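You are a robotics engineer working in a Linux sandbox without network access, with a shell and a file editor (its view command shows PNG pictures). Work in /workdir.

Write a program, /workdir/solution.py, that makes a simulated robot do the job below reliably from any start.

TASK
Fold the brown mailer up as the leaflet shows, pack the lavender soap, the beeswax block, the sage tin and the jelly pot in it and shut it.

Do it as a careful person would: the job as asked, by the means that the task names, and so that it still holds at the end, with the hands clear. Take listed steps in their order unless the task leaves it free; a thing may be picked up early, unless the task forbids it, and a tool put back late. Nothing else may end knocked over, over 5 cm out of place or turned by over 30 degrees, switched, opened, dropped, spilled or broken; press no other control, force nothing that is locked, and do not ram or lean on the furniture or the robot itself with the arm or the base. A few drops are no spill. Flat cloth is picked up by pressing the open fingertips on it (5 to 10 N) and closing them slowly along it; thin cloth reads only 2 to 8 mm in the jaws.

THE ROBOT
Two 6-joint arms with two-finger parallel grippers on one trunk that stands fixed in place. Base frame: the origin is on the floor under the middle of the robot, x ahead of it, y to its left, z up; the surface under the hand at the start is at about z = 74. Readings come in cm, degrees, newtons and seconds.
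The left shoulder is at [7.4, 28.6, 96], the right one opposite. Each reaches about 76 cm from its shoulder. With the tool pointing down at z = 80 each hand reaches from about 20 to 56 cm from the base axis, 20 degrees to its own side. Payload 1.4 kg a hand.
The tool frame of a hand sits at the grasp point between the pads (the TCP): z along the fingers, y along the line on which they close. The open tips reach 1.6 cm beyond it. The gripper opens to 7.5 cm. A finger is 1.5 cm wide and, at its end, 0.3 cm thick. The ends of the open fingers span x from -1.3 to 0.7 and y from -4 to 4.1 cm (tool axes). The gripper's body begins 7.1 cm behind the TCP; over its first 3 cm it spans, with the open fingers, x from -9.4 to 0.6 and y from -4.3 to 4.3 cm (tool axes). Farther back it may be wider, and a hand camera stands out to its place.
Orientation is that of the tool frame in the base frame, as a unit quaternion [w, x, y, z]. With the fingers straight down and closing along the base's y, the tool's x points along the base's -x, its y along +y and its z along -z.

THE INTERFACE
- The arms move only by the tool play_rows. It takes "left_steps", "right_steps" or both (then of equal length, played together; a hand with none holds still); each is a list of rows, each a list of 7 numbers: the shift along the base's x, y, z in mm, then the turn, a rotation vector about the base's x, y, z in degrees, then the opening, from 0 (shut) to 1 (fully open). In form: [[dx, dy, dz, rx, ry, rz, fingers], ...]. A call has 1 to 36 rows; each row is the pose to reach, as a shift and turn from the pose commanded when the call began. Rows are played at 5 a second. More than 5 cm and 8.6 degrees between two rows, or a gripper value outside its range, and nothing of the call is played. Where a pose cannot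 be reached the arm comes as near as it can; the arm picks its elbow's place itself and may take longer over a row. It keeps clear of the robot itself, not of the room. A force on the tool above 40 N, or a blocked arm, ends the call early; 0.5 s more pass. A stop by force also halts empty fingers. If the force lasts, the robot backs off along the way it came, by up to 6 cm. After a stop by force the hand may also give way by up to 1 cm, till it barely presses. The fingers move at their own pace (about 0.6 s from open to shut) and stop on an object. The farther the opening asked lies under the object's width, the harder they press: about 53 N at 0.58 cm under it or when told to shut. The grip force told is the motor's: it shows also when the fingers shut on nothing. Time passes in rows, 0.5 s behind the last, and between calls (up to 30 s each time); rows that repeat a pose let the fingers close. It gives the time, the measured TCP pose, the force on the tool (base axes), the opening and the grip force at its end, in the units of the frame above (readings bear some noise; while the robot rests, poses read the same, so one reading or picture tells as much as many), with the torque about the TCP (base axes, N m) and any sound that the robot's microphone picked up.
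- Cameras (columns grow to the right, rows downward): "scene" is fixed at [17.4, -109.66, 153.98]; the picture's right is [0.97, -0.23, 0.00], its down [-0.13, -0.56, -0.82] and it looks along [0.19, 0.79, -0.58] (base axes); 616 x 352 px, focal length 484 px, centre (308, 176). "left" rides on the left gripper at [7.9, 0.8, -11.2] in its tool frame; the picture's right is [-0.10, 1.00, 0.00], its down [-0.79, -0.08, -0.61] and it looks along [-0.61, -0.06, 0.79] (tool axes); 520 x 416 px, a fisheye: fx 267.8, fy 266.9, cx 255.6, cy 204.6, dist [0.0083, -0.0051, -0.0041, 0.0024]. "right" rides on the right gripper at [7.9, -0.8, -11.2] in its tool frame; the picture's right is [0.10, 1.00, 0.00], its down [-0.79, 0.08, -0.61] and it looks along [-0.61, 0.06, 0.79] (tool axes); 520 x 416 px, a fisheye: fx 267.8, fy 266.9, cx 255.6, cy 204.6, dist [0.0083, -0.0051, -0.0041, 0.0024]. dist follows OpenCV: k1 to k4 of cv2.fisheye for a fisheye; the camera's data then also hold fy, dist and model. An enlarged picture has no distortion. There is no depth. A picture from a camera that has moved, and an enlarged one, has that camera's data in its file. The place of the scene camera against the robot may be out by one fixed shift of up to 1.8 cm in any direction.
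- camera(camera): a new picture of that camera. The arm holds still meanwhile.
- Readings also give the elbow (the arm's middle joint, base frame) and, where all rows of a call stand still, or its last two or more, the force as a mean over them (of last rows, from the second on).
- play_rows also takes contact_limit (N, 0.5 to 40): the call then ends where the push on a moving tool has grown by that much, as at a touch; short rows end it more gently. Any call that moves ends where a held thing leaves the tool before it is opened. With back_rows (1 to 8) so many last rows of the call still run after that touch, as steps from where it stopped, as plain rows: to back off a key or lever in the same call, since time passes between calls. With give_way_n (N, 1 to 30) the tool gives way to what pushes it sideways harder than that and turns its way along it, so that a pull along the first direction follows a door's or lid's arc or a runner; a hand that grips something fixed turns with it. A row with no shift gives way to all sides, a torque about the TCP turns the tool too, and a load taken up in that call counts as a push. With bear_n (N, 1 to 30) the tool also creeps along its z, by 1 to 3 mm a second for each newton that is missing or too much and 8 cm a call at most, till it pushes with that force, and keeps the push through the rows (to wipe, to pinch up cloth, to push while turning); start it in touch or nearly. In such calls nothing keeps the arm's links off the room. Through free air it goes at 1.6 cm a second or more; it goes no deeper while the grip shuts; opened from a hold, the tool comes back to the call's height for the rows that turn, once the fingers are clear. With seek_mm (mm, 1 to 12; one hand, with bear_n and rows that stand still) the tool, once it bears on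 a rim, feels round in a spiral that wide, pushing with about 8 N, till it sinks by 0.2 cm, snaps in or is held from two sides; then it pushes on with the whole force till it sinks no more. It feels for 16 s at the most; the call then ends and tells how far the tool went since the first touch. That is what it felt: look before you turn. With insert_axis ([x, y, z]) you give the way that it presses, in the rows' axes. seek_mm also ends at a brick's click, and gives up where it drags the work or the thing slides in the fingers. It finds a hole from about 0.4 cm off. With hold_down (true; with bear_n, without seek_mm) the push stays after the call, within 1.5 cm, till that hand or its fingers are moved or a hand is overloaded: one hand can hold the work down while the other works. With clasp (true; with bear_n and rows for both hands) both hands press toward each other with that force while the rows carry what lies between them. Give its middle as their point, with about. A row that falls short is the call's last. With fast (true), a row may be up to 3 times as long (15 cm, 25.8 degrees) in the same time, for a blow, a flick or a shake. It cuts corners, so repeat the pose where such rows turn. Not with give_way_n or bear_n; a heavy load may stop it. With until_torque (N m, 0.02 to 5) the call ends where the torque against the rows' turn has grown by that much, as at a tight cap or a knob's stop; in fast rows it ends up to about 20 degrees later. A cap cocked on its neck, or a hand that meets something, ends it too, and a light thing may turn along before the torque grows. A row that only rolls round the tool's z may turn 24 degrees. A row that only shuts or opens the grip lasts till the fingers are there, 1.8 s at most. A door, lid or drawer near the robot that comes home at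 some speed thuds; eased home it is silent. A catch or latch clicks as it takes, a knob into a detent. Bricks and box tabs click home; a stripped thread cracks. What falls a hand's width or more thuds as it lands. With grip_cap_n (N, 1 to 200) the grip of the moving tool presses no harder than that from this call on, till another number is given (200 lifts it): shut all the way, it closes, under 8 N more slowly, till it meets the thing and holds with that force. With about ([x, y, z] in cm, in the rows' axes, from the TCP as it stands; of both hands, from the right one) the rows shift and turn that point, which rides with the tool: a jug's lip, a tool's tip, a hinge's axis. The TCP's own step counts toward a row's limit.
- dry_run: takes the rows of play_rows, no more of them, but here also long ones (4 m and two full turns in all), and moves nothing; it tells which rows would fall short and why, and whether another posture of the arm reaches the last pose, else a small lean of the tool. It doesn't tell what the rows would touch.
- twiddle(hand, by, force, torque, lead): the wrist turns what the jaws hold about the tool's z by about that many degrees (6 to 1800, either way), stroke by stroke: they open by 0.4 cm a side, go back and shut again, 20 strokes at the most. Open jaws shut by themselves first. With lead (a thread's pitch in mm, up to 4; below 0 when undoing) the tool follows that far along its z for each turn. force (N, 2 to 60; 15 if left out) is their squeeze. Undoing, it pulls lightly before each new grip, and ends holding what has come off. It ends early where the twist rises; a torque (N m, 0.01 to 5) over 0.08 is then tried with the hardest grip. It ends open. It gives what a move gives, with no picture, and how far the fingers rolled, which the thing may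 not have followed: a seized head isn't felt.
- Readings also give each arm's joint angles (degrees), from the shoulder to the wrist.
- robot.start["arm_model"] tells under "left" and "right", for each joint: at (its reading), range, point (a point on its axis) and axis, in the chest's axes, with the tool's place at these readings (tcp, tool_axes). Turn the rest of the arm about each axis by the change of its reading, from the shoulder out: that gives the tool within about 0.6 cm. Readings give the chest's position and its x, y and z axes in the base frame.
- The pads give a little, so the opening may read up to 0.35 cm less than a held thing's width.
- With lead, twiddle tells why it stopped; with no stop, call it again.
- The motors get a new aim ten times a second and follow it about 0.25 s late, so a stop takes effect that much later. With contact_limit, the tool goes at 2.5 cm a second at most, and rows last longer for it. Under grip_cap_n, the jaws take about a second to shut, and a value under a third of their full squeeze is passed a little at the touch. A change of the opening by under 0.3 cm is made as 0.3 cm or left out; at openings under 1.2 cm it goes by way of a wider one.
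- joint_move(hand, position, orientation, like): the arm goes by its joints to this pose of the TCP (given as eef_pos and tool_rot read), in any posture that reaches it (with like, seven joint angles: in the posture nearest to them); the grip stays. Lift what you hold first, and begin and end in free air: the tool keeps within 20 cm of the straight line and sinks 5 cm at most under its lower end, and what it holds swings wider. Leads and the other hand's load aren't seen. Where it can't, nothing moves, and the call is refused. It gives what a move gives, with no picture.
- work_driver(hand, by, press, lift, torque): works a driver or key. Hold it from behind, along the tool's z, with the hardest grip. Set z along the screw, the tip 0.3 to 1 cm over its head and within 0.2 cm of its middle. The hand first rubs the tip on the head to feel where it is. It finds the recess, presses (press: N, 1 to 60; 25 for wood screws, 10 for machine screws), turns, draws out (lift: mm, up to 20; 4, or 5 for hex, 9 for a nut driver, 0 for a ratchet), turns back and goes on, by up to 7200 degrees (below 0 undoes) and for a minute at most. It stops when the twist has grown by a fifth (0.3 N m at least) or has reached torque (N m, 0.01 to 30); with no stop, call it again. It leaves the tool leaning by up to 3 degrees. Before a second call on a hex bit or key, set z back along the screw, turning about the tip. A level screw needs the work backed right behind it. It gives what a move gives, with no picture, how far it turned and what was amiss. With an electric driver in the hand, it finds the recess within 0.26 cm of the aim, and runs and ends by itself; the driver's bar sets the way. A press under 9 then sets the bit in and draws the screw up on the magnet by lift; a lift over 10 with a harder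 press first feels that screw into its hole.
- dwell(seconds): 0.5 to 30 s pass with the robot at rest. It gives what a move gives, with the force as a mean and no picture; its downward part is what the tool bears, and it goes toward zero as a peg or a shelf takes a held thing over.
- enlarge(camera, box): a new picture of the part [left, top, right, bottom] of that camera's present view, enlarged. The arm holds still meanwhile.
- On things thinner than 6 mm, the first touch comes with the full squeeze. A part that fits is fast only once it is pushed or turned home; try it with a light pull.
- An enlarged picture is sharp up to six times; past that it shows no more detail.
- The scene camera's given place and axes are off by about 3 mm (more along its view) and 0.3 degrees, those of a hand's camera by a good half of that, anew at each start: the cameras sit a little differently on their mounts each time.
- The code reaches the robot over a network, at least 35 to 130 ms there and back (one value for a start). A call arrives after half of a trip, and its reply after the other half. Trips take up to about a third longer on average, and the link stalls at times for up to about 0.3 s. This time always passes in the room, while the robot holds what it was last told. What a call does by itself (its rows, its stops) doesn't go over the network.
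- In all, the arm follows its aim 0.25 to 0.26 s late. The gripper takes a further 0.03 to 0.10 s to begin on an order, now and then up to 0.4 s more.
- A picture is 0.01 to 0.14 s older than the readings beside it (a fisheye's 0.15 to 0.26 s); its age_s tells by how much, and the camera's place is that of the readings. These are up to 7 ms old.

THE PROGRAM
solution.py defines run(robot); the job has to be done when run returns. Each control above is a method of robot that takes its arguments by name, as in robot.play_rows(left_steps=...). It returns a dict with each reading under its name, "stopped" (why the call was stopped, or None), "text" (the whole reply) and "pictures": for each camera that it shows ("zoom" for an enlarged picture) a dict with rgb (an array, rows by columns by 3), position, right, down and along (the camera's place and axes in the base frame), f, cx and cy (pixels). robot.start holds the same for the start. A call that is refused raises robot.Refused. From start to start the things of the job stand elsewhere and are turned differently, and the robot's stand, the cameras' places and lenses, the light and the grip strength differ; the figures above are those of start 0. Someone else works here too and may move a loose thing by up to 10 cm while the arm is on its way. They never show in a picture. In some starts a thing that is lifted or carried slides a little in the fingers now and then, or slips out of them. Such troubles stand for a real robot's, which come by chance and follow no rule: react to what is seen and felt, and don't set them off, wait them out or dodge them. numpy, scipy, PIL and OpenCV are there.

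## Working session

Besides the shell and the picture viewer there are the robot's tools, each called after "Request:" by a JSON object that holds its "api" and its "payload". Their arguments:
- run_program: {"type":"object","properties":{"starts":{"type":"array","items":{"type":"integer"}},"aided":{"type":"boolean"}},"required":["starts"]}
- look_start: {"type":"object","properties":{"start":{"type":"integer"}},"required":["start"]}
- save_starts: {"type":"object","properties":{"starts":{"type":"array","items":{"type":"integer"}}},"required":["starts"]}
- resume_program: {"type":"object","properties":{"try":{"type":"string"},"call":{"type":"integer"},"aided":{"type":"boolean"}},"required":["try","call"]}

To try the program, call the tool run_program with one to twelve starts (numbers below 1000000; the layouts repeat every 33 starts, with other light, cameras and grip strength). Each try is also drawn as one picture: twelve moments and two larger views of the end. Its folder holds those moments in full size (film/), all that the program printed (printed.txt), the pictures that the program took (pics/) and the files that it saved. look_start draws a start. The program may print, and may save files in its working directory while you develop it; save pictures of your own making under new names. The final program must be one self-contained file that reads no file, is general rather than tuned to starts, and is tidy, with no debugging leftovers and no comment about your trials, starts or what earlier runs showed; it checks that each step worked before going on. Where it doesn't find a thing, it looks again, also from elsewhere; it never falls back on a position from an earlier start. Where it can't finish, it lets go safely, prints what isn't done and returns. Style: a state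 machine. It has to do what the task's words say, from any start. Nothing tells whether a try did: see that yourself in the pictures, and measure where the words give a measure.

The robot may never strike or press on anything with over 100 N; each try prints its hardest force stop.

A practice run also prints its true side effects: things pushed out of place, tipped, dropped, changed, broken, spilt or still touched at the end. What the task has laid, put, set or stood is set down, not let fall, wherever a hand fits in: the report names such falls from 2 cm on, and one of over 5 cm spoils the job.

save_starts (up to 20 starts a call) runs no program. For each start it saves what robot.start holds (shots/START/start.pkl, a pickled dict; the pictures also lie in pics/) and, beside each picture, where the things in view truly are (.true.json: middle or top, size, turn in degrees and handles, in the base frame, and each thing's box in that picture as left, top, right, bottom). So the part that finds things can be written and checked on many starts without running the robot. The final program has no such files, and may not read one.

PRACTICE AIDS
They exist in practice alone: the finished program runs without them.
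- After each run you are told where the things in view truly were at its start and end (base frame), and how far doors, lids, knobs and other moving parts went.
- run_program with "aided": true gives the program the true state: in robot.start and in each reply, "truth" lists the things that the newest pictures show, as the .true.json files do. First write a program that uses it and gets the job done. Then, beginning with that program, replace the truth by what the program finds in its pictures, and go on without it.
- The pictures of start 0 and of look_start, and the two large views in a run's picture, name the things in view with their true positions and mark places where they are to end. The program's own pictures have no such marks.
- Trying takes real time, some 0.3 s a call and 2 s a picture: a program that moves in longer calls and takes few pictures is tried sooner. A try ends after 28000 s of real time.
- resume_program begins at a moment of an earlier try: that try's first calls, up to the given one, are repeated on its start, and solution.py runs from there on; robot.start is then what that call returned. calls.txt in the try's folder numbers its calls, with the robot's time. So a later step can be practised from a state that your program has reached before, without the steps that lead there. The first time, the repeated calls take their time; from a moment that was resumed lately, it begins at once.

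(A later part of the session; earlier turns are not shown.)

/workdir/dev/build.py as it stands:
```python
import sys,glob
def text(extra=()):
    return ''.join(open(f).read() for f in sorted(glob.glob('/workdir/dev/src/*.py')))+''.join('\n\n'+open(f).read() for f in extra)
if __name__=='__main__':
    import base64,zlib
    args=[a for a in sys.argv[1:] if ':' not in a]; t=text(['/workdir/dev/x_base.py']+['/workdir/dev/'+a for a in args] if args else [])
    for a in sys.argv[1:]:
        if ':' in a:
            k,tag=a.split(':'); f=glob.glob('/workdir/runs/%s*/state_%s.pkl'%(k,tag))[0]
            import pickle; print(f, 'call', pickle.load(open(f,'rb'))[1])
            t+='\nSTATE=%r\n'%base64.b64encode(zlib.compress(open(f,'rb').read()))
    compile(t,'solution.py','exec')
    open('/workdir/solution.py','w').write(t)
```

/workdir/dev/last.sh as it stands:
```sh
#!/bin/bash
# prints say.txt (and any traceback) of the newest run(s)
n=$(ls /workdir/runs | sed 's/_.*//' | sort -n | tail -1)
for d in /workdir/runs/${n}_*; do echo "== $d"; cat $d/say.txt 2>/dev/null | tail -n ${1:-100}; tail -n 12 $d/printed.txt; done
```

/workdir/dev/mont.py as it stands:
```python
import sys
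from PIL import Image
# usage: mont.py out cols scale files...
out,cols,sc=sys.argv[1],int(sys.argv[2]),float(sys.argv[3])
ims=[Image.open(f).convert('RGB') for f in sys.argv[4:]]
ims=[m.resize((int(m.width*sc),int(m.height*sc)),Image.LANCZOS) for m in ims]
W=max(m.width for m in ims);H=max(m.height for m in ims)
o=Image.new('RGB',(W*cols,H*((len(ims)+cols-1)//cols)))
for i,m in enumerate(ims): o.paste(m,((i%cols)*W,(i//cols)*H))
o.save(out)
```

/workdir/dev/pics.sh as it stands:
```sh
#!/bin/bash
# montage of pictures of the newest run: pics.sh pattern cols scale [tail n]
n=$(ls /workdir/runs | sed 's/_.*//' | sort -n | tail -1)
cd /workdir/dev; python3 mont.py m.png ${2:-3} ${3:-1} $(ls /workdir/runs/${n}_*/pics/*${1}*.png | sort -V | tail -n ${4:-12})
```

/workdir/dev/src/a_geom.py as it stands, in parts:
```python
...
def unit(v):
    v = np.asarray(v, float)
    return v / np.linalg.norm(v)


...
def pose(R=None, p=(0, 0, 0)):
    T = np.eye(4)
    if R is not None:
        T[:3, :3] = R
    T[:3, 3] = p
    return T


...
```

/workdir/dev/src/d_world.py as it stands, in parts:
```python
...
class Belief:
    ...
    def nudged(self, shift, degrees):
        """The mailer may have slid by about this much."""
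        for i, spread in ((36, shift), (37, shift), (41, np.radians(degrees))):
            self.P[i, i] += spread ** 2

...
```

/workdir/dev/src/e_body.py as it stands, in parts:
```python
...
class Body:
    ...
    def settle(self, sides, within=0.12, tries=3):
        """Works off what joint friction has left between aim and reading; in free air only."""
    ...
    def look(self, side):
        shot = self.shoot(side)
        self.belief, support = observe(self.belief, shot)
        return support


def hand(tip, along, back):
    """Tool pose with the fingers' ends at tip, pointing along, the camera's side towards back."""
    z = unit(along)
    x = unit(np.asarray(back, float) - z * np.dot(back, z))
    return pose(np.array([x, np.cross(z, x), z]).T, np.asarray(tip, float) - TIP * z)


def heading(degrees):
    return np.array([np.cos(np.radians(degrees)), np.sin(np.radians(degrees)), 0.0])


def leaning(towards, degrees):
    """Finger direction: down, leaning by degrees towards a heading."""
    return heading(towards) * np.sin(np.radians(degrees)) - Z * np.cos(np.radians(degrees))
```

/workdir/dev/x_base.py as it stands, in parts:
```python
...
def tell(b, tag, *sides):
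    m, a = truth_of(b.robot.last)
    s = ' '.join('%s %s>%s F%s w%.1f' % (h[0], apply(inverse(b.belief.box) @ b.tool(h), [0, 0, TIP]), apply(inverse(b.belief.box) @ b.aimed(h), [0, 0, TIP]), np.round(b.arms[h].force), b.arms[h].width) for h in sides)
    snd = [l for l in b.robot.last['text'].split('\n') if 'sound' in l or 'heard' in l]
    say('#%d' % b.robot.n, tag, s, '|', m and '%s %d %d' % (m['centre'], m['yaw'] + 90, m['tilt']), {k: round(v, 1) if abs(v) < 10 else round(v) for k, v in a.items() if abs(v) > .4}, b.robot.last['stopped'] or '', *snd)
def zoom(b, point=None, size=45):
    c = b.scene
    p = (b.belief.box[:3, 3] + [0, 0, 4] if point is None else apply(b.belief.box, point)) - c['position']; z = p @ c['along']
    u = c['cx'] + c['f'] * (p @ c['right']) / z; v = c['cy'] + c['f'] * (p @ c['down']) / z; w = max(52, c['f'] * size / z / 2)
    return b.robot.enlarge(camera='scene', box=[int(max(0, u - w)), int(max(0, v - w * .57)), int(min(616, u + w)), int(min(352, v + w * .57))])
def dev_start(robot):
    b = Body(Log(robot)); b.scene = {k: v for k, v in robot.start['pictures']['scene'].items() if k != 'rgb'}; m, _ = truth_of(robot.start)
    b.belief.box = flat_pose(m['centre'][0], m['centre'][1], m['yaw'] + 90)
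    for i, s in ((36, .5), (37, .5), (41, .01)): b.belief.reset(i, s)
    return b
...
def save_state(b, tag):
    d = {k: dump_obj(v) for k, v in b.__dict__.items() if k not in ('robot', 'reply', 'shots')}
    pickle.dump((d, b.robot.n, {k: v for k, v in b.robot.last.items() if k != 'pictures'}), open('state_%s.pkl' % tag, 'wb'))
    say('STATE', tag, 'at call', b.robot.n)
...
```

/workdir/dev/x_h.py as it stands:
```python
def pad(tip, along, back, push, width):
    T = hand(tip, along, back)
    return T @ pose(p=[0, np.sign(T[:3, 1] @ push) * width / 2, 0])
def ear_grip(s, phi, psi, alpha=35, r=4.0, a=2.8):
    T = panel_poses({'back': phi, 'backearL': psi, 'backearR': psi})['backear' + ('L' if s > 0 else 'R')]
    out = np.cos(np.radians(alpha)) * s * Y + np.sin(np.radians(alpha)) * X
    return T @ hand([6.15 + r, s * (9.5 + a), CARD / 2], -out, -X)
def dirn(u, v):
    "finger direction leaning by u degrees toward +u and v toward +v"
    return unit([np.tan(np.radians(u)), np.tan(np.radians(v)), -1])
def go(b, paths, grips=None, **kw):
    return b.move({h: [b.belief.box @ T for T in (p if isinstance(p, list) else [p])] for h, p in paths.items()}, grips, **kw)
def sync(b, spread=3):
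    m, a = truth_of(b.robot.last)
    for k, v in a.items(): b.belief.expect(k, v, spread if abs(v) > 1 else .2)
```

Request:
{"api": "run_program", "payload": {"starts": [15], "aided": true}}

```text
start 15: the program ran to its end; ended at 51 s after 37 calls; force stops 0; side effects: none; picture: runs/021_start15/film.png
truly, at the start (base frame, cm): brown mailer middle [34.4, 0.3, 74.1], turned -90.0 degrees; lavender soap middle [55.4, -23.8, 75.2], turned -66.0 degrees; brown mailer inside top [34.8, 0.3, 74.3], turned -90.0 degrees; beeswax block middle [42.8, 37.0, 75.0], turned -31.0 degrees; sage tin middle [64.9, 20.8, 75.2], turned 13.0 degrees; jelly pot middle [63.5, -21.9, 75.9], turned -15.0 degrees; brown mailer left outer wall middle [34.3, 13.3, 74.1], turned to 0.0 degrees (shut 90.0, open 0.0); brown mailer right outer wall middle [34.5, -12.7, 74.1], turned to 0.0 degrees (shut 90.0, open 0.0); brown mailer left wall top middle [34.3, 16.8, 74.1], turned to 0.0 degrees (shut 90.0, open 0.0); brown mailer left front ear middle [25.2, 12.5, 74.1], turned to -0.0 degrees (shut 90.0, open 0.0); brown mailer right wall top middle [34.5, -16.1, 74.1], turned to 0.0 degrees (shut 90.0, open 0.0); brown mailer right front ear middle [25.3, -12.0, 74.1], turned to -0.0 degrees (shut 90.0, open 0.0); brown mailer left inner wall middle [34.3, 20.3, 74.1], turned to 0.0 degrees (shut 90.0, open 0.0); brown mailer right inner wall middle [34.6, -19.6, 74.1], turned to 0.0 degrees (shut 90.0, open 0.0); brown mailer right back ear middle [43.7, -11.8, 74.1], turned to 0.0 degrees (shut 90.0, open 0.0); brown mailer front wall middle [25.1, 0.3, 74.1], turned to 0.0 degrees (shut 90.0, open 0.0)
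truly, at the end (base frame, cm): brown mailer middle [33.3, 0.4, 74.1], turned -95.0 degrees; lavender soap middle [55.4, -23.8, 75.2], turned -66.0 degrees; brown mailer inside top [33.7, 0.4, 74.3], turned -95.0 degrees; beeswax block middle [42.8, 37.0, 75.0], turned -31.0 degrees; sage tin middle [64.9, 20.8, 75.2], turned 13.0 degrees; jelly pot middle [63.5, -21.9, 75.9], turned -15.0 degrees; brown mailer left back ear middle [41.4, 12.1, 77.0], turned to 3.0 degrees (shut 90.0, open 0.0); brown mailer left lid wing middle [45.1, 10.5, 85.6], turned to -11.7 degrees (shut 90.0, open 0.0); brown mailer left inner wall middle [34.9, 20.3, 74.3], turned to 0.9 degrees (shut 90.0, open 0.0); brown mailer left wall top middle [34.7, 16.9, 74.2], turned to 0.8 degrees (shut 90.0, open 0.0); brown mailer left outer wall middle [34.4, 13.4, 74.2], turned to 0.0 degrees (shut 90.0, open 0.0); brown mailer right inner wall middle [31.8, -19.4, 74.2], turned to -0.3 degrees (shut 90.0, open 0.0); brown mailer right wall top middle [32.0, -16.0, 74.2], turned to -0.3 degrees (shut 90.0, open 0.0); brown mailer right lid wing middle [42.9, -11.4, 85.8], turned to -0.0 degrees (shut 90.0, open 0.0); brown mailer left front ear middle [25.2, 13.3, 74.2], turned to -0.0 degrees (shut 90.0, open 0.0); brown mailer right back ear middle [39.6, -12.4, 77.0], turned to -1.1 degrees (shut 90.0, open 0.0)
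truly, parts that move: brown mailer left outer wall turns from 90 (shut) to 0 (open) degrees: 0 at the start, -2.5 to 1.7 on the way, 0 at the end; brown mailer right outer wall turns from 90 (shut) to 0 (open) degrees: 0 at the start, -0.1 to 0 on the way, -0.1 at the end; brown mailer left wall top turns from 90 (shut) to 0 (open) degrees: 0 at the start, 0 to 7 on the way, 0.8 at the end; brown mailer left front ear turns from 90 (shut) to 0 (open) degrees: -0 at the start, -0 to 0.1 on the way, -0 at the end; brown mailer right wall top turns from 90 (shut) to 0 (open) degrees: 0 at the start, -0.3 to 0.1 on the way, -0.3 at the end; brown mailer right front ear turns from 90 (shut) to 0 (open) degrees: -0 at the start, -0 to -0 on the way, 0 at the end; brown mailer left inner wall turns from 90 (shut) to 0 (open) degrees: 0 at the start, 0 to 4.4 on the way, 0.9 at the end; brown mailer right inner wall turns from 90 (shut) to 0 (open) degrees: 0 at the start, -0.3 to 0 on the way, -0.3 at the end
```

```bash
cd /workdir; dev/last.sh; dev/pics.sh zoom 3 0.8
```

```text
== /workdir/runs/021_start15
#10 hold r [ 2.1 -5.3  0.5]>[ 2.  -5.  -2.5] F[-5. -8. 23.] w0.0 | [34.4, 0.3, 74.1] 0 0 {} 
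#11 down l [ 9.  14.3  0.3]>[ 8.8 14.2 -0. ] F[2. 1. 6.] w4.0 | [34.4, 0.3, 74.1] 0 0 {} 
#12 lifted l [ 8.9 10.9  4.7]>[8.8 8.7 5.1] F[1. 2. 0.] w4.0 | [34.4, 0.4, 74.1] 0 0 {'backearL': 48} 
#13 off l [ 8.8 15.4  2.2]>[ 8.8 15.2  2.3] F[-1. -1.  2.] w4.0 | [34.4, 0.4, 74.1] 0 0 {'backearL': 20} 
#15 round l [10.5 11.7  2.3]>[10.  11.3  2.4] F[-3.  0. -0.] w2.0 | [34.4, 0.4, 74.1] 0 0 {'backearL': 36} 
#17 shut l [10.3 11.5  2.6]>[10.1 11.3  2.4] F[-3.  1.  0.] w0.3 | [34.4, 0.4, 74.1] 0 0 {'backearL': 48} 
#19 turn (20, 46, 20) l [10.1 11.6  3.1]>[ 9.2 11.4  3.4] F[ 4. -0.  0.] w0.5 | [34.4, 0.4, 74.1] 0 0 {'backearL': 45, 'back': 5.8} 
#20 turn (45, 35, 40) l [ 9.5 11.9  3.6]>[ 7.8 11.8  4.1] F[ 7. -1. -2.] w1.1 | [34.4, 0.4, 74.1] 1 0 {'backearL': 43, 'back': 12} 
#21 firm l [ 9.4 11.9  3.6]>[ 7.8 11.8  4.1] F[ 5. -0. -1.] w1.0 | [34.4, 0.4, 74.1] 1 0 {'backearL': 43, 'back': 13} 
#23 free l [ 6.8 11.8  4. ]>[ 7.8 11.8  4.1] F[ 2.  0. -1.] w0.6 | [29.9, 1.7, 74.4] -9 2 {'backearL': 36, 'back': 15} 
STATE a at call 23
#25 turn 65 18 l [ 5.4 11.5  4.5]>[ 7.1 12.1  4.1] F[ 2. -0.  1.] w0.5 | [27.7, 3.0, 74.2] -20 0 {'backearL': 31, 'back': 40} 
#27 turn 85 2 l [ 5.1 11.1  5. ]>[ 6.4 12.3  4.1] F[ 3. -0.  1.] w0.5 | [27.5, 4.1, 74.2] -31 0 {'backearL': 29, 'back': 64} 
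#29 turn 110 -10 l [ 3.9 11.5  4.7]>[ 5.2 12.3  4.1] F[2. 1. 1.] w0.3 | [27.9, 3.8, 74.3] -35 1 {'backearL': 23, 'outerL': -2.5, 'topL': 0.9, 'wingL': -2.4, 'innerL': 0.6, 'back': 100, 'lid': -2.3, 'front': 0.6} 
#31 turn 135 -20 l [ 2.5 11.1  3.8]>[ 4.  12.1  3.6] F[-1.  0.  2.] w0.3 | [28.4, 1.3, 74.2] -24 1 {'outerL': -0.5, 'topL': 1.3, 'innerL': 1.3, 'wingL': -13, 'back': 127, 'lid': -13, 'front': 0.6} 
#33 turn 156 -30 l [ 2.3 10.5  3.9]>[ 3.1 11.9  3. ] F[0. 2. 6.] w0.4 | [29.7, -0.1, 74.2] -17 0 {'backearL': -20, 'topL': 1.2, 'wingL': -31, 'innerL': 1.2, 'back': 142, 'lid': -8.6, 'backearR': -9.2} 
#34 back l [ 7.6 12.1  4.8]>[ 6.2 12.3  4.1] F[-1. -0.  2.] w0.2 | [34.7, -0.1, 77.7] -9 13 {'backearL': 5.6, 'outerL': 1.7, 'topL': 7.0, 'wingL': -20, 'innerL': 4.4, 'back': 95} 
#35 open l [ 6.5 12.2  4.3]>[ 6.2 12.3  4.1] F[-2. -0.  1.] w3.0 | [33.5, 0.4, 74.1] -6 0 {'backearL': 3.5, 'topL': 0.8, 'wingL': -12, 'innerL': 0.9, 'back': 73, 'lid': -0.5} 
#37 away l [ 6.3 17.7  8.5]>[ 6.1 17.7  8.6] F[0. 0. 0.] w3.0 | [33.3, 0.4, 74.1] -5 0 {'backearL': 3.0, 'wingL': -12, 'innerL': 0.9, 'topL': 0.8, 'backearR': -1.1} 
STATE b at call 37
```

View /workdir/dev/m.png

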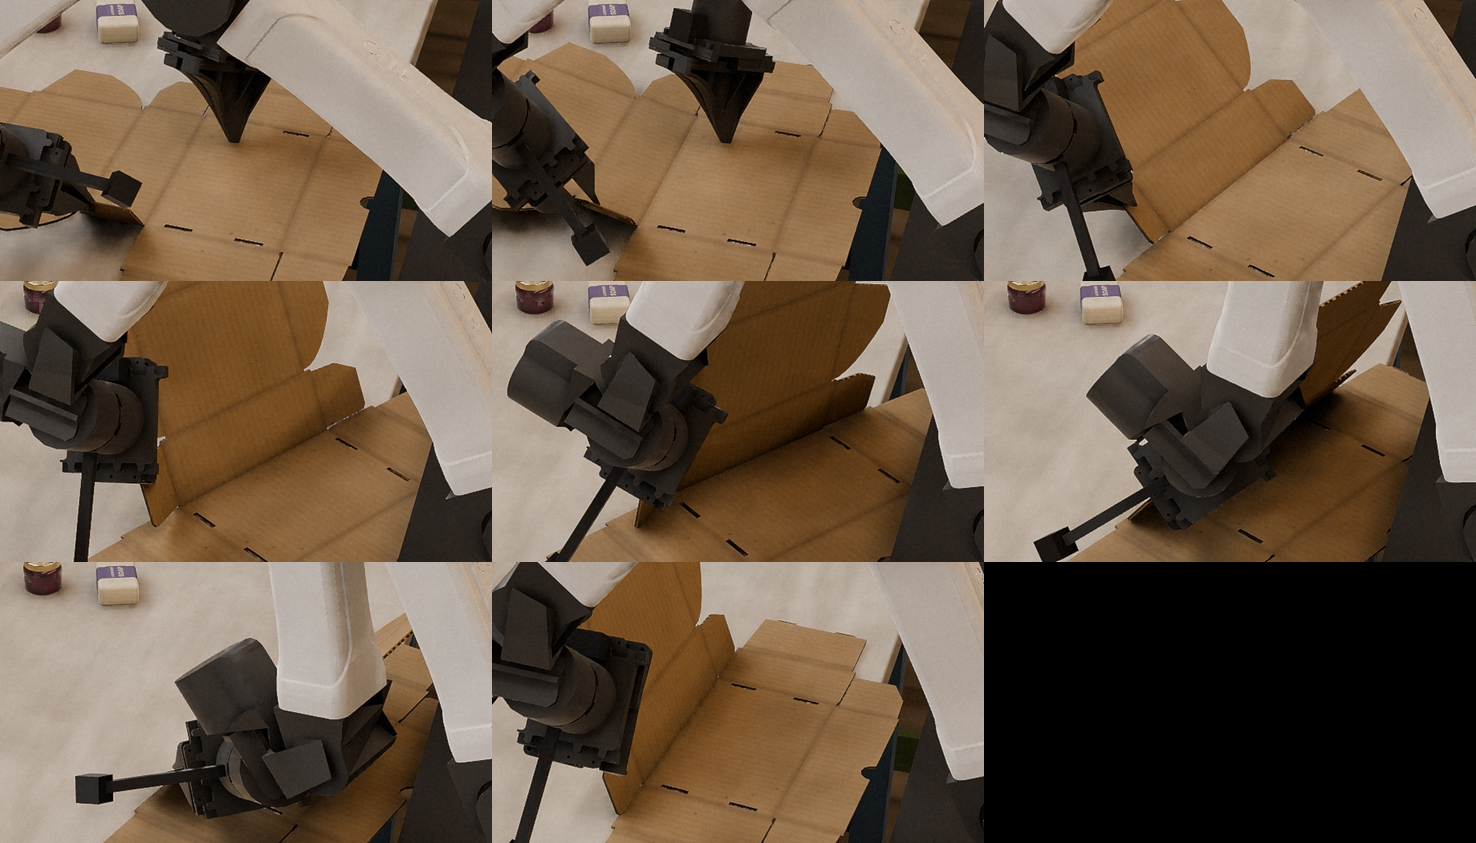

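```bash
cd /workdir/dev
cat > x_e9.py <<'EOF'
def plate(phi, r, v, off=.4):
    a = np.radians(phi)
    return np.array([6.15 + r * np.cos(a) + off * np.sin(a), v, .14 + r * np.sin(a) - off * np.cos(a)])
def run(robot):
    b = dev_start(robot)
    go(b, {'left': hand([-2, 12, 16], dirn(0, -10), heading(160)), 'right': hand([-2, -12, 16], dirn(0, 10), heading(200))})
    b.look('left'); b.look('right')
    H = lambda z: hand([15, -1, z], dirn(15, 25), heading(-130))
    p = heading(-59); e = np.array([16.5, 13.27, 0])
    L = lambda d, z, lean=10: pad(e + d * p + z * Z, leaning(-59, lean), heading(-149), p, 4)
    go(b, {'left': L(-1.3, 2), 'right': H(3)}, {'left': 4, 'right': 0}); b.settle(['left', 'right']); b.look('right'); b.look('left')
    go(b, {'right': H(-2.5)}, speed=.7); tell(b, 'hold', 'right')
    go(b, {'left': L(-1, -.35)}, speed=.5); tell(b, 'down', 'left')
    q = unit([.2, -1, 0]); M = lambda d, z: pose(p=(d - 3) * q) @ L(3, z)
    go(b, {'left': [L(3, -.3), L(3, -.3), L(3, 2), M(3.5, 3), M(4.2, 4)]}, speed=.4); tell(b, 'lifted', 'left'); zoom(b)
    F = lambda tip, du=-8, dv=-48: hand(tip, dirn(du, dv), -X)
    go(b, {'left': [L(-1.5, 4.5), F([17.5, 17, 3])]}, {'left': [4, 0]}, speed=1); tell(b, 'off', 'left'); sync(b)
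    G = lambda z: hand([-3.5, -5, z], dirn(10, 25), heading(-115))
    go(b, {'right': [H(.5), H(4), G(3)]}); b.belief.nudged(.3, 1); b.look('right'); go(b, {'right': G(-2.5)}, speed=.7); b.look('left')
    save_state(b, 'a')
    go(b, {'left': [F([17.5, 15.5, .4]), F([17.3, 11.3, .4])]}, speed=.7); tell(b, 'under', 'left')
    for phi, r, v in ((12, 10.8, 10), (30, 10, 8.5), (55, 9, 7.5), (80, 7.5, 7), (105, 6, 7)):
        go(b, {'left': F(plate(phi, r, v))}, speed=.8); zoom(b); tell(b, 'push %d' % phi, 'left')
    go(b, {'left': [F(plate(80, 7.5, 8)), F(plate(50, 9, 12)), F(plate(45, 10, 17))]}, speed=1.5); zoom(b); tell(b, 'off', 'left'); sync(b)
    K = lambda z: hand([0, -19, z], dirn(0, 10), heading(-90))
    go(b, {'right': [G(.5), G(4), K(3)]}, {'right': [0, 0, 7]}); b.belief.nudged(.3, 1); b.look('right'); go(b, {'right': K(-3)}, speed=.7); tell(b, 'hold', 'right')
    save_state(b, 'b')
    go(b, {'left': [F(plate(35, 10, 17)), F(plate(40, 9.5, 10))]}, speed=1)
    for phi, r, v, du, dv in ((60, 9, 7.5, -8, -48), (80, 7.5, 7, -8, -48), (105, 6, 7, -8, -45), (130, 5.6, 7, -5, -35), (145, 5.6, 7, 0, -30), (160, 5.6, 7, 0, -25)):
        go(b, {'left': F(plate(phi, r, v), du, dv)}, speed=.8); zoom(b); tell(b, 'push %d' % phi, 'left')
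    go(b, {'left': [F(plate(130, 5.6, 7), -5, -35), F(plate(105, 6, 7), -8, -45), F(plate(80, 7.5, 8)), F(plate(70, 8, 17))]}, speed=1.5); zoom(b); tell(b, 'off', 'left'); sync(b)
    save_state(b, 'c')
EOF
python3 build.py x_h.py x_e9.py
```

```text
(no output)
```

Request:
{"api": "run_program", "payload": {"starts": [15], "aided": true}}

```text
start 15: the program ran to its end; ended at 61 s after 49 calls; force stops 2, the hardest at 49 N; side effects: gift box right inner is still touched; picture: runs/022_start15/film.png
truly, at the start (base frame, cm): brown mailer middle [34.4, 0.3, 74.1], turned -90.0 degrees; lavender soap middle [55.4, -23.8, 75.2], turned -66.0 degrees; brown mailer inside top [34.8, 0.3, 74.3], turned -90.0 degrees; beeswax block middle [42.8, 37.0, 75.0], turned -31.0 degrees; sage tin middle [64.9, 20.8, 75.2], turned 13.0 degrees; jelly pot middle [63.5, -21.9, 75.9], turned -15.0 degrees; brown mailer left outer wall middle [34.3, 13.3, 74.1], turned to 0.0 degrees (shut 90.0, open 0.0); brown mailer right outer wall middle [34.5, -12.7, 74.1], turned to 0.0 degrees (shut 90.0, open 0.0); brown mailer left wall top middle [34.3, 16.8, 74.1], turned to 0.0 degrees (shut 90.0, open 0.0); brown mailer left front ear middle [25.2, 12.5, 74.1], turned to -0.0 degrees (shut 90.0, open 0.0); brown mailer right wall top middle [34.5, -16.1, 74.1], turned to 0.0 degrees (shut 90.0, open 0.0); brown mailer right front ear middle [25.3, -12.0, 74.1], turned to -0.0 degrees (shut 90.0, open 0.0); brown mailer left inner wall middle [34.3, 20.3, 74.1], turned to 0.0 degrees (shut 90.0, open 0.0); brown mailer right inner wall middle [34.6, -19.6, 74.1], turned to 0.0 degrees (shut 90.0, open 0.0); brown mailer right back ear middle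 [43.7, -11.8, 74.1], turned to 0.0 degrees (shut 90.0, open 0.0); brown mailer front wall middle [25.1, 0.3, 74.1], turned to 0.0 degrees (shut 90.0, open 0.0)
truly, at the end (base frame, cm): brown mailer middle [34.9, 0.9, 74.2], turned -90.0 degrees; lavender soap middle [55.4, -23.8, 75.2], turned -66.0 degrees; brown mailer inside top [35.3, 0.9, 74.3], turned -90.0 degrees; beeswax block middle [42.8, 37.0, 75.0], turned -31.0 degrees; sage tin middle [64.9, 20.8, 75.2], turned 13.0 degrees; jelly pot middle [63.5, -21.9, 75.9], turned -15.0 degrees; brown mailer right inner wall middle [34.8, -19.0, 74.1], turned to 0.2 degrees (shut 90.0, open 0.0); brown mailer right wall top middle [34.8, -15.6, 74.2], turned to -0.2 degrees (shut 90.0, open 0.0); brown mailer right outer wall middle [34.8, -12.1, 74.2], turned to -0.0 degrees (shut 90.0, open 0.0); brown mailer right front ear middle [25.7, -11.3, 74.2], turned to 0.0 degrees (shut 90.0, open 0.0); brown mailer left back ear middle [44.1, 13.1, 74.2], turned to 0.0 degrees (shut 90.0, open 0.0); brown mailer right back ear middle [44.0, -11.4, 74.2], turned to 0.0 degrees (shut 90.0, open 0.0); brown mailer left wall top middle [35.0, 17.4, 74.2], turned to -0.0 degrees (shut 90.0, open 0.0); brown mailer left inner wall middle [35.0, 20.8, 74.2], turned to -0.0 degrees (shut 90.0, open 0.0); brown mailer left outer wall middle [35.0, 13.9, 74.2], turned to 0.0 degrees (shut 90.0, open 0.0); brown mailer left lid wing middle [53.5, 11.8, 74.2], turned to 0.0 degrees (shut 90.0, open 0.0)
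truly, parts that move: brown mailer left outer wall turns from 90 (shut) to 0 (open) degrees: 0 at the start, 0 to 0 on the way, 0 at the end; brown mailer right outer wall turns from 90 (shut) to 0 (open) degrees: 0 at the start, 0 to 0 on the way, -0 at the end; brown mailer left wall top turns from 90 (shut) to 0 (open) degrees: 0 at the start, 0 to 0 on the way, -0 at the end; brown mailer left front ear turns from 90 (shut) to 0 (open) degrees: -0 at the start, -0 to -0 on the way, 0 at the end; brown mailer right wall top turns from 90 (shut) to 0 (open) degrees: 0 at the start, -0.2 to 0 on the way, -0.2 at the end; brown mailer right front ear turns from 90 (shut) to 0 (open) degrees: -0 at the start, -0 to -0 on the way, 0 at the end; brown mailer left inner wall turns from 90 (shut) to 0 (open) degrees: 0 at the start, 0 to 0 on the way, -0 at the end; brown mailer right inner wall turns from 90 (shut) to 0 (open) degrees: 0 at the start, 0 to 0.3 on the way, 0.2 at the end
```

```bash
cd /workdir; dev/last.sh; dev/pics.sh zoom 4 0.6 16
```

```text
== /workdir/runs/022_start15
#10 hold r [15.5 -0.7  0.6]>[15.  -1.  -2.5] F[-4. -4. 13.] w0.0 | [34.8, 0.6, 74.2] 1 0 {} 
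#11 down l [17.1 12.2  0.3]>[17.  12.4  0. ] F[-1.  0.  2.] w4.0 | [34.9, 0.7, 74.2] 1 0 {} 
#12 lifted l [19.1  8.5  3.5]>[19.4  7.8  4.4] F[-2.  1. -1.] w4.0 | [35.0, 0.8, 74.2] 0 0 {} 
#14 off l [17.8 17.1  2.9]>[17.5 17.   3. ] F[-4. -1.  0.] w0.0 | [35.0, 0.8, 74.2] 0 0 {} 
STATE a at call 18
#19 under l [17.8 11.6  0.8]>[17.5 11.3  0.5] F[ 6.  1. -0.] w0.0 | [34.9, 0.8, 74.1] 0 0 {} 
#21 push 12 l [16.9 10.   2. ]>[16.9 10.   2. ] F[ 6. -0. -2.] w0.0 | [34.9, 0.8, 74.1] 0 0 {} 
#23 push 30 l [15.1  8.6  4.7]>[15.   8.5  4.8] F[ 5. -0. -1.] w0.0 | [34.9, 0.8, 74.1] 0 0 {} 
#25 push 55 l [11.7  7.5  7.4]>[11.6  7.5  7.3] F[ 4. -0. -1.] w0.0 | [34.9, 0.8, 74.1] 0 0 {} 
#27 push 80 l [7.9 7.  7.6]>[7.8 7.  7.5] F[ 4. -0. -2.] w0.0 | [34.9, 0.8, 74.1] 0 0 {} 
#29 push 105 l [4.8 7.  6.2]>[5. 7. 6.] F[ 3.  0. -1.] w0.0 | [34.9, 0.8, 74.1] 0 0 {} 
#31 off l [13.8 17.   7.7]>[13.5 17.   6.9] F[-4. -1.  0.] w0.0 | [34.9, 0.8, 74.2] 0 0 {} 
#34 hold r [ -0.9 -19.    0.6]>[ -0.9 -19.    0.6] F[-1.  1.  5.] w7.0 | [34.9, 0.9, 74.2] 0 0 {} stopped in row 9 (right hand): the force on the tool passed its limit at 42 N (the readings are from after the stop); the commanded pose is now the measured one
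STATE b at call 34
#37 push 60 l [11.3  7.4  8.5]>[11.   7.5  7.7] F[ 4.  1. -2.] w0.0 | [34.9, 0.9, 74.2] 0 0 {} 
#39 push 80 l [8.  7.  8.3]>[7.8 7.  7.5] F[ 3. -1. -2.] w0.0 | [34.9, 0.9, 74.2] 0 0 {} 
#41 push 105 l [5.1 7.  7. ]>[5. 7. 6.] F[ 2.  0. -1.] w0.0 | [34.9, 0.9, 74.2] 0 0 {} 
#43 push 130 l [3.  6.9 5.9]>[2.9 7.  4.7] F[ 4.  1. -2.] w0.0 | [34.9, 0.9, 74.2] 0 0 {} 
#45 push 145 l [1.6 6.8 4.9]>[1.8 7.  3.7] F[ 3.  0. -1.] w0.0 | [34.9, 0.9, 74.2] 0 0 {} 
#47 push 160 l [1.5 6.7 4. ]>[1.  7.  2.4] F[ 1. -0.  1.] w0.0 | [34.9, 0.9, 74.2] 0 0 {} 
#49 off l [ 9.6 16.7  9. ]>[ 9.3 17.   7.5] F[-4. -1.  1.] w0.0 | [34.9, 0.9, 74.2] 0 0 {} 
STATE c at call 49
```

View /workdir/dev/m.png

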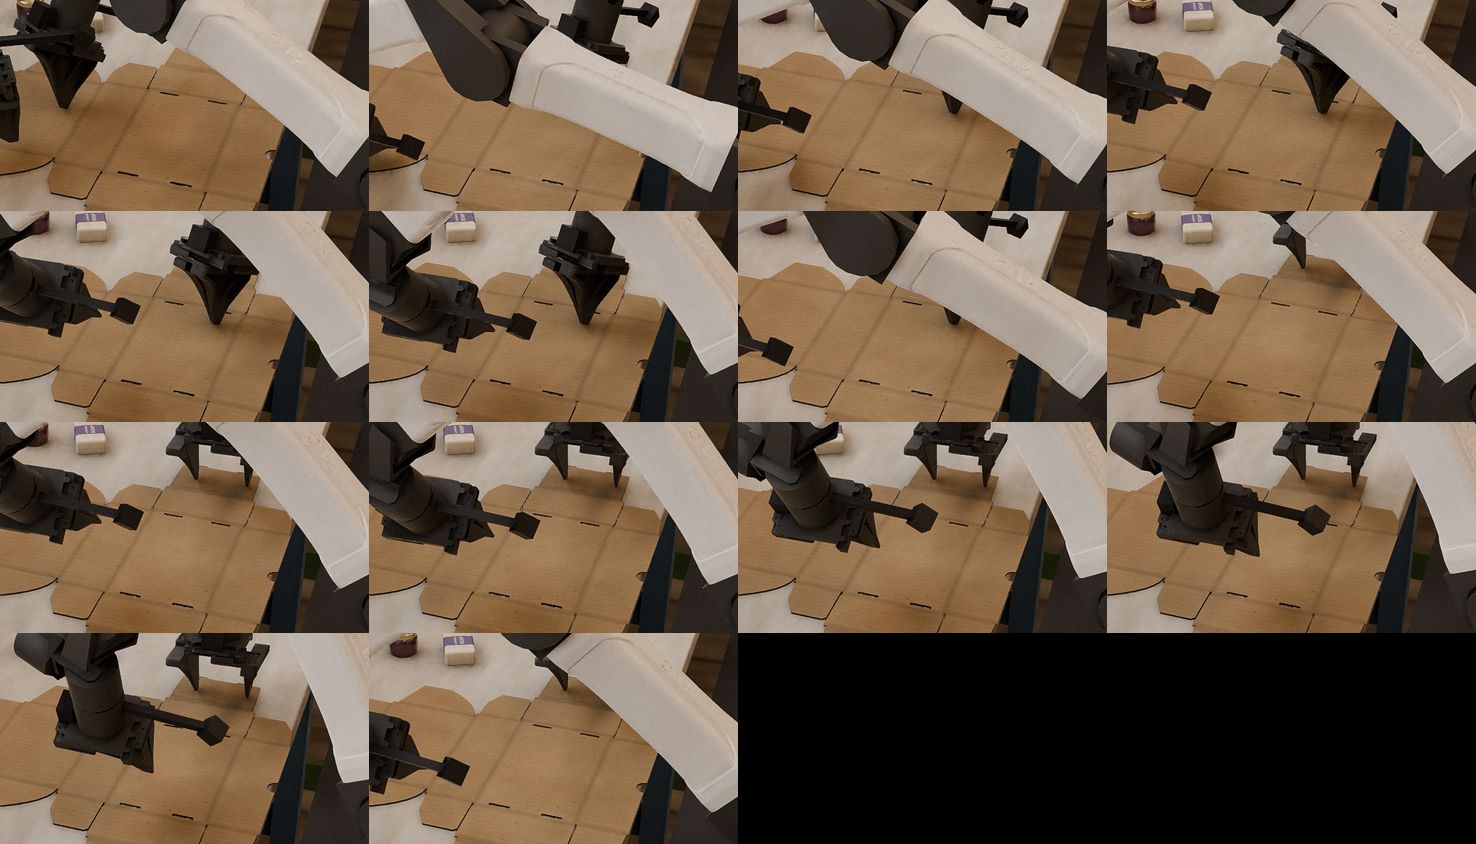

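```bash
cd /workdir; ls dev dev/src
```

```text
dev:
build.py
cal.pkl
kin.py
last.sh
lib.py
m.png
mont.py
pics.sh
rect.png
src
t1.py
t2.py
t3.py
t4.py
t5.py
t6.py
t7.py
t8.py
txt.py
x_base.py
x_cal.py
x_e1.py
x_e2.py
x_e3.py
x_e4.py
x_e5.py
x_e6.py
x_e7.py
x_e8.py
x_e9.py
x_h.py

dev/src:
a_geom.py
b_kin.py
c_fit.py
d_world.py
e_body.py
```

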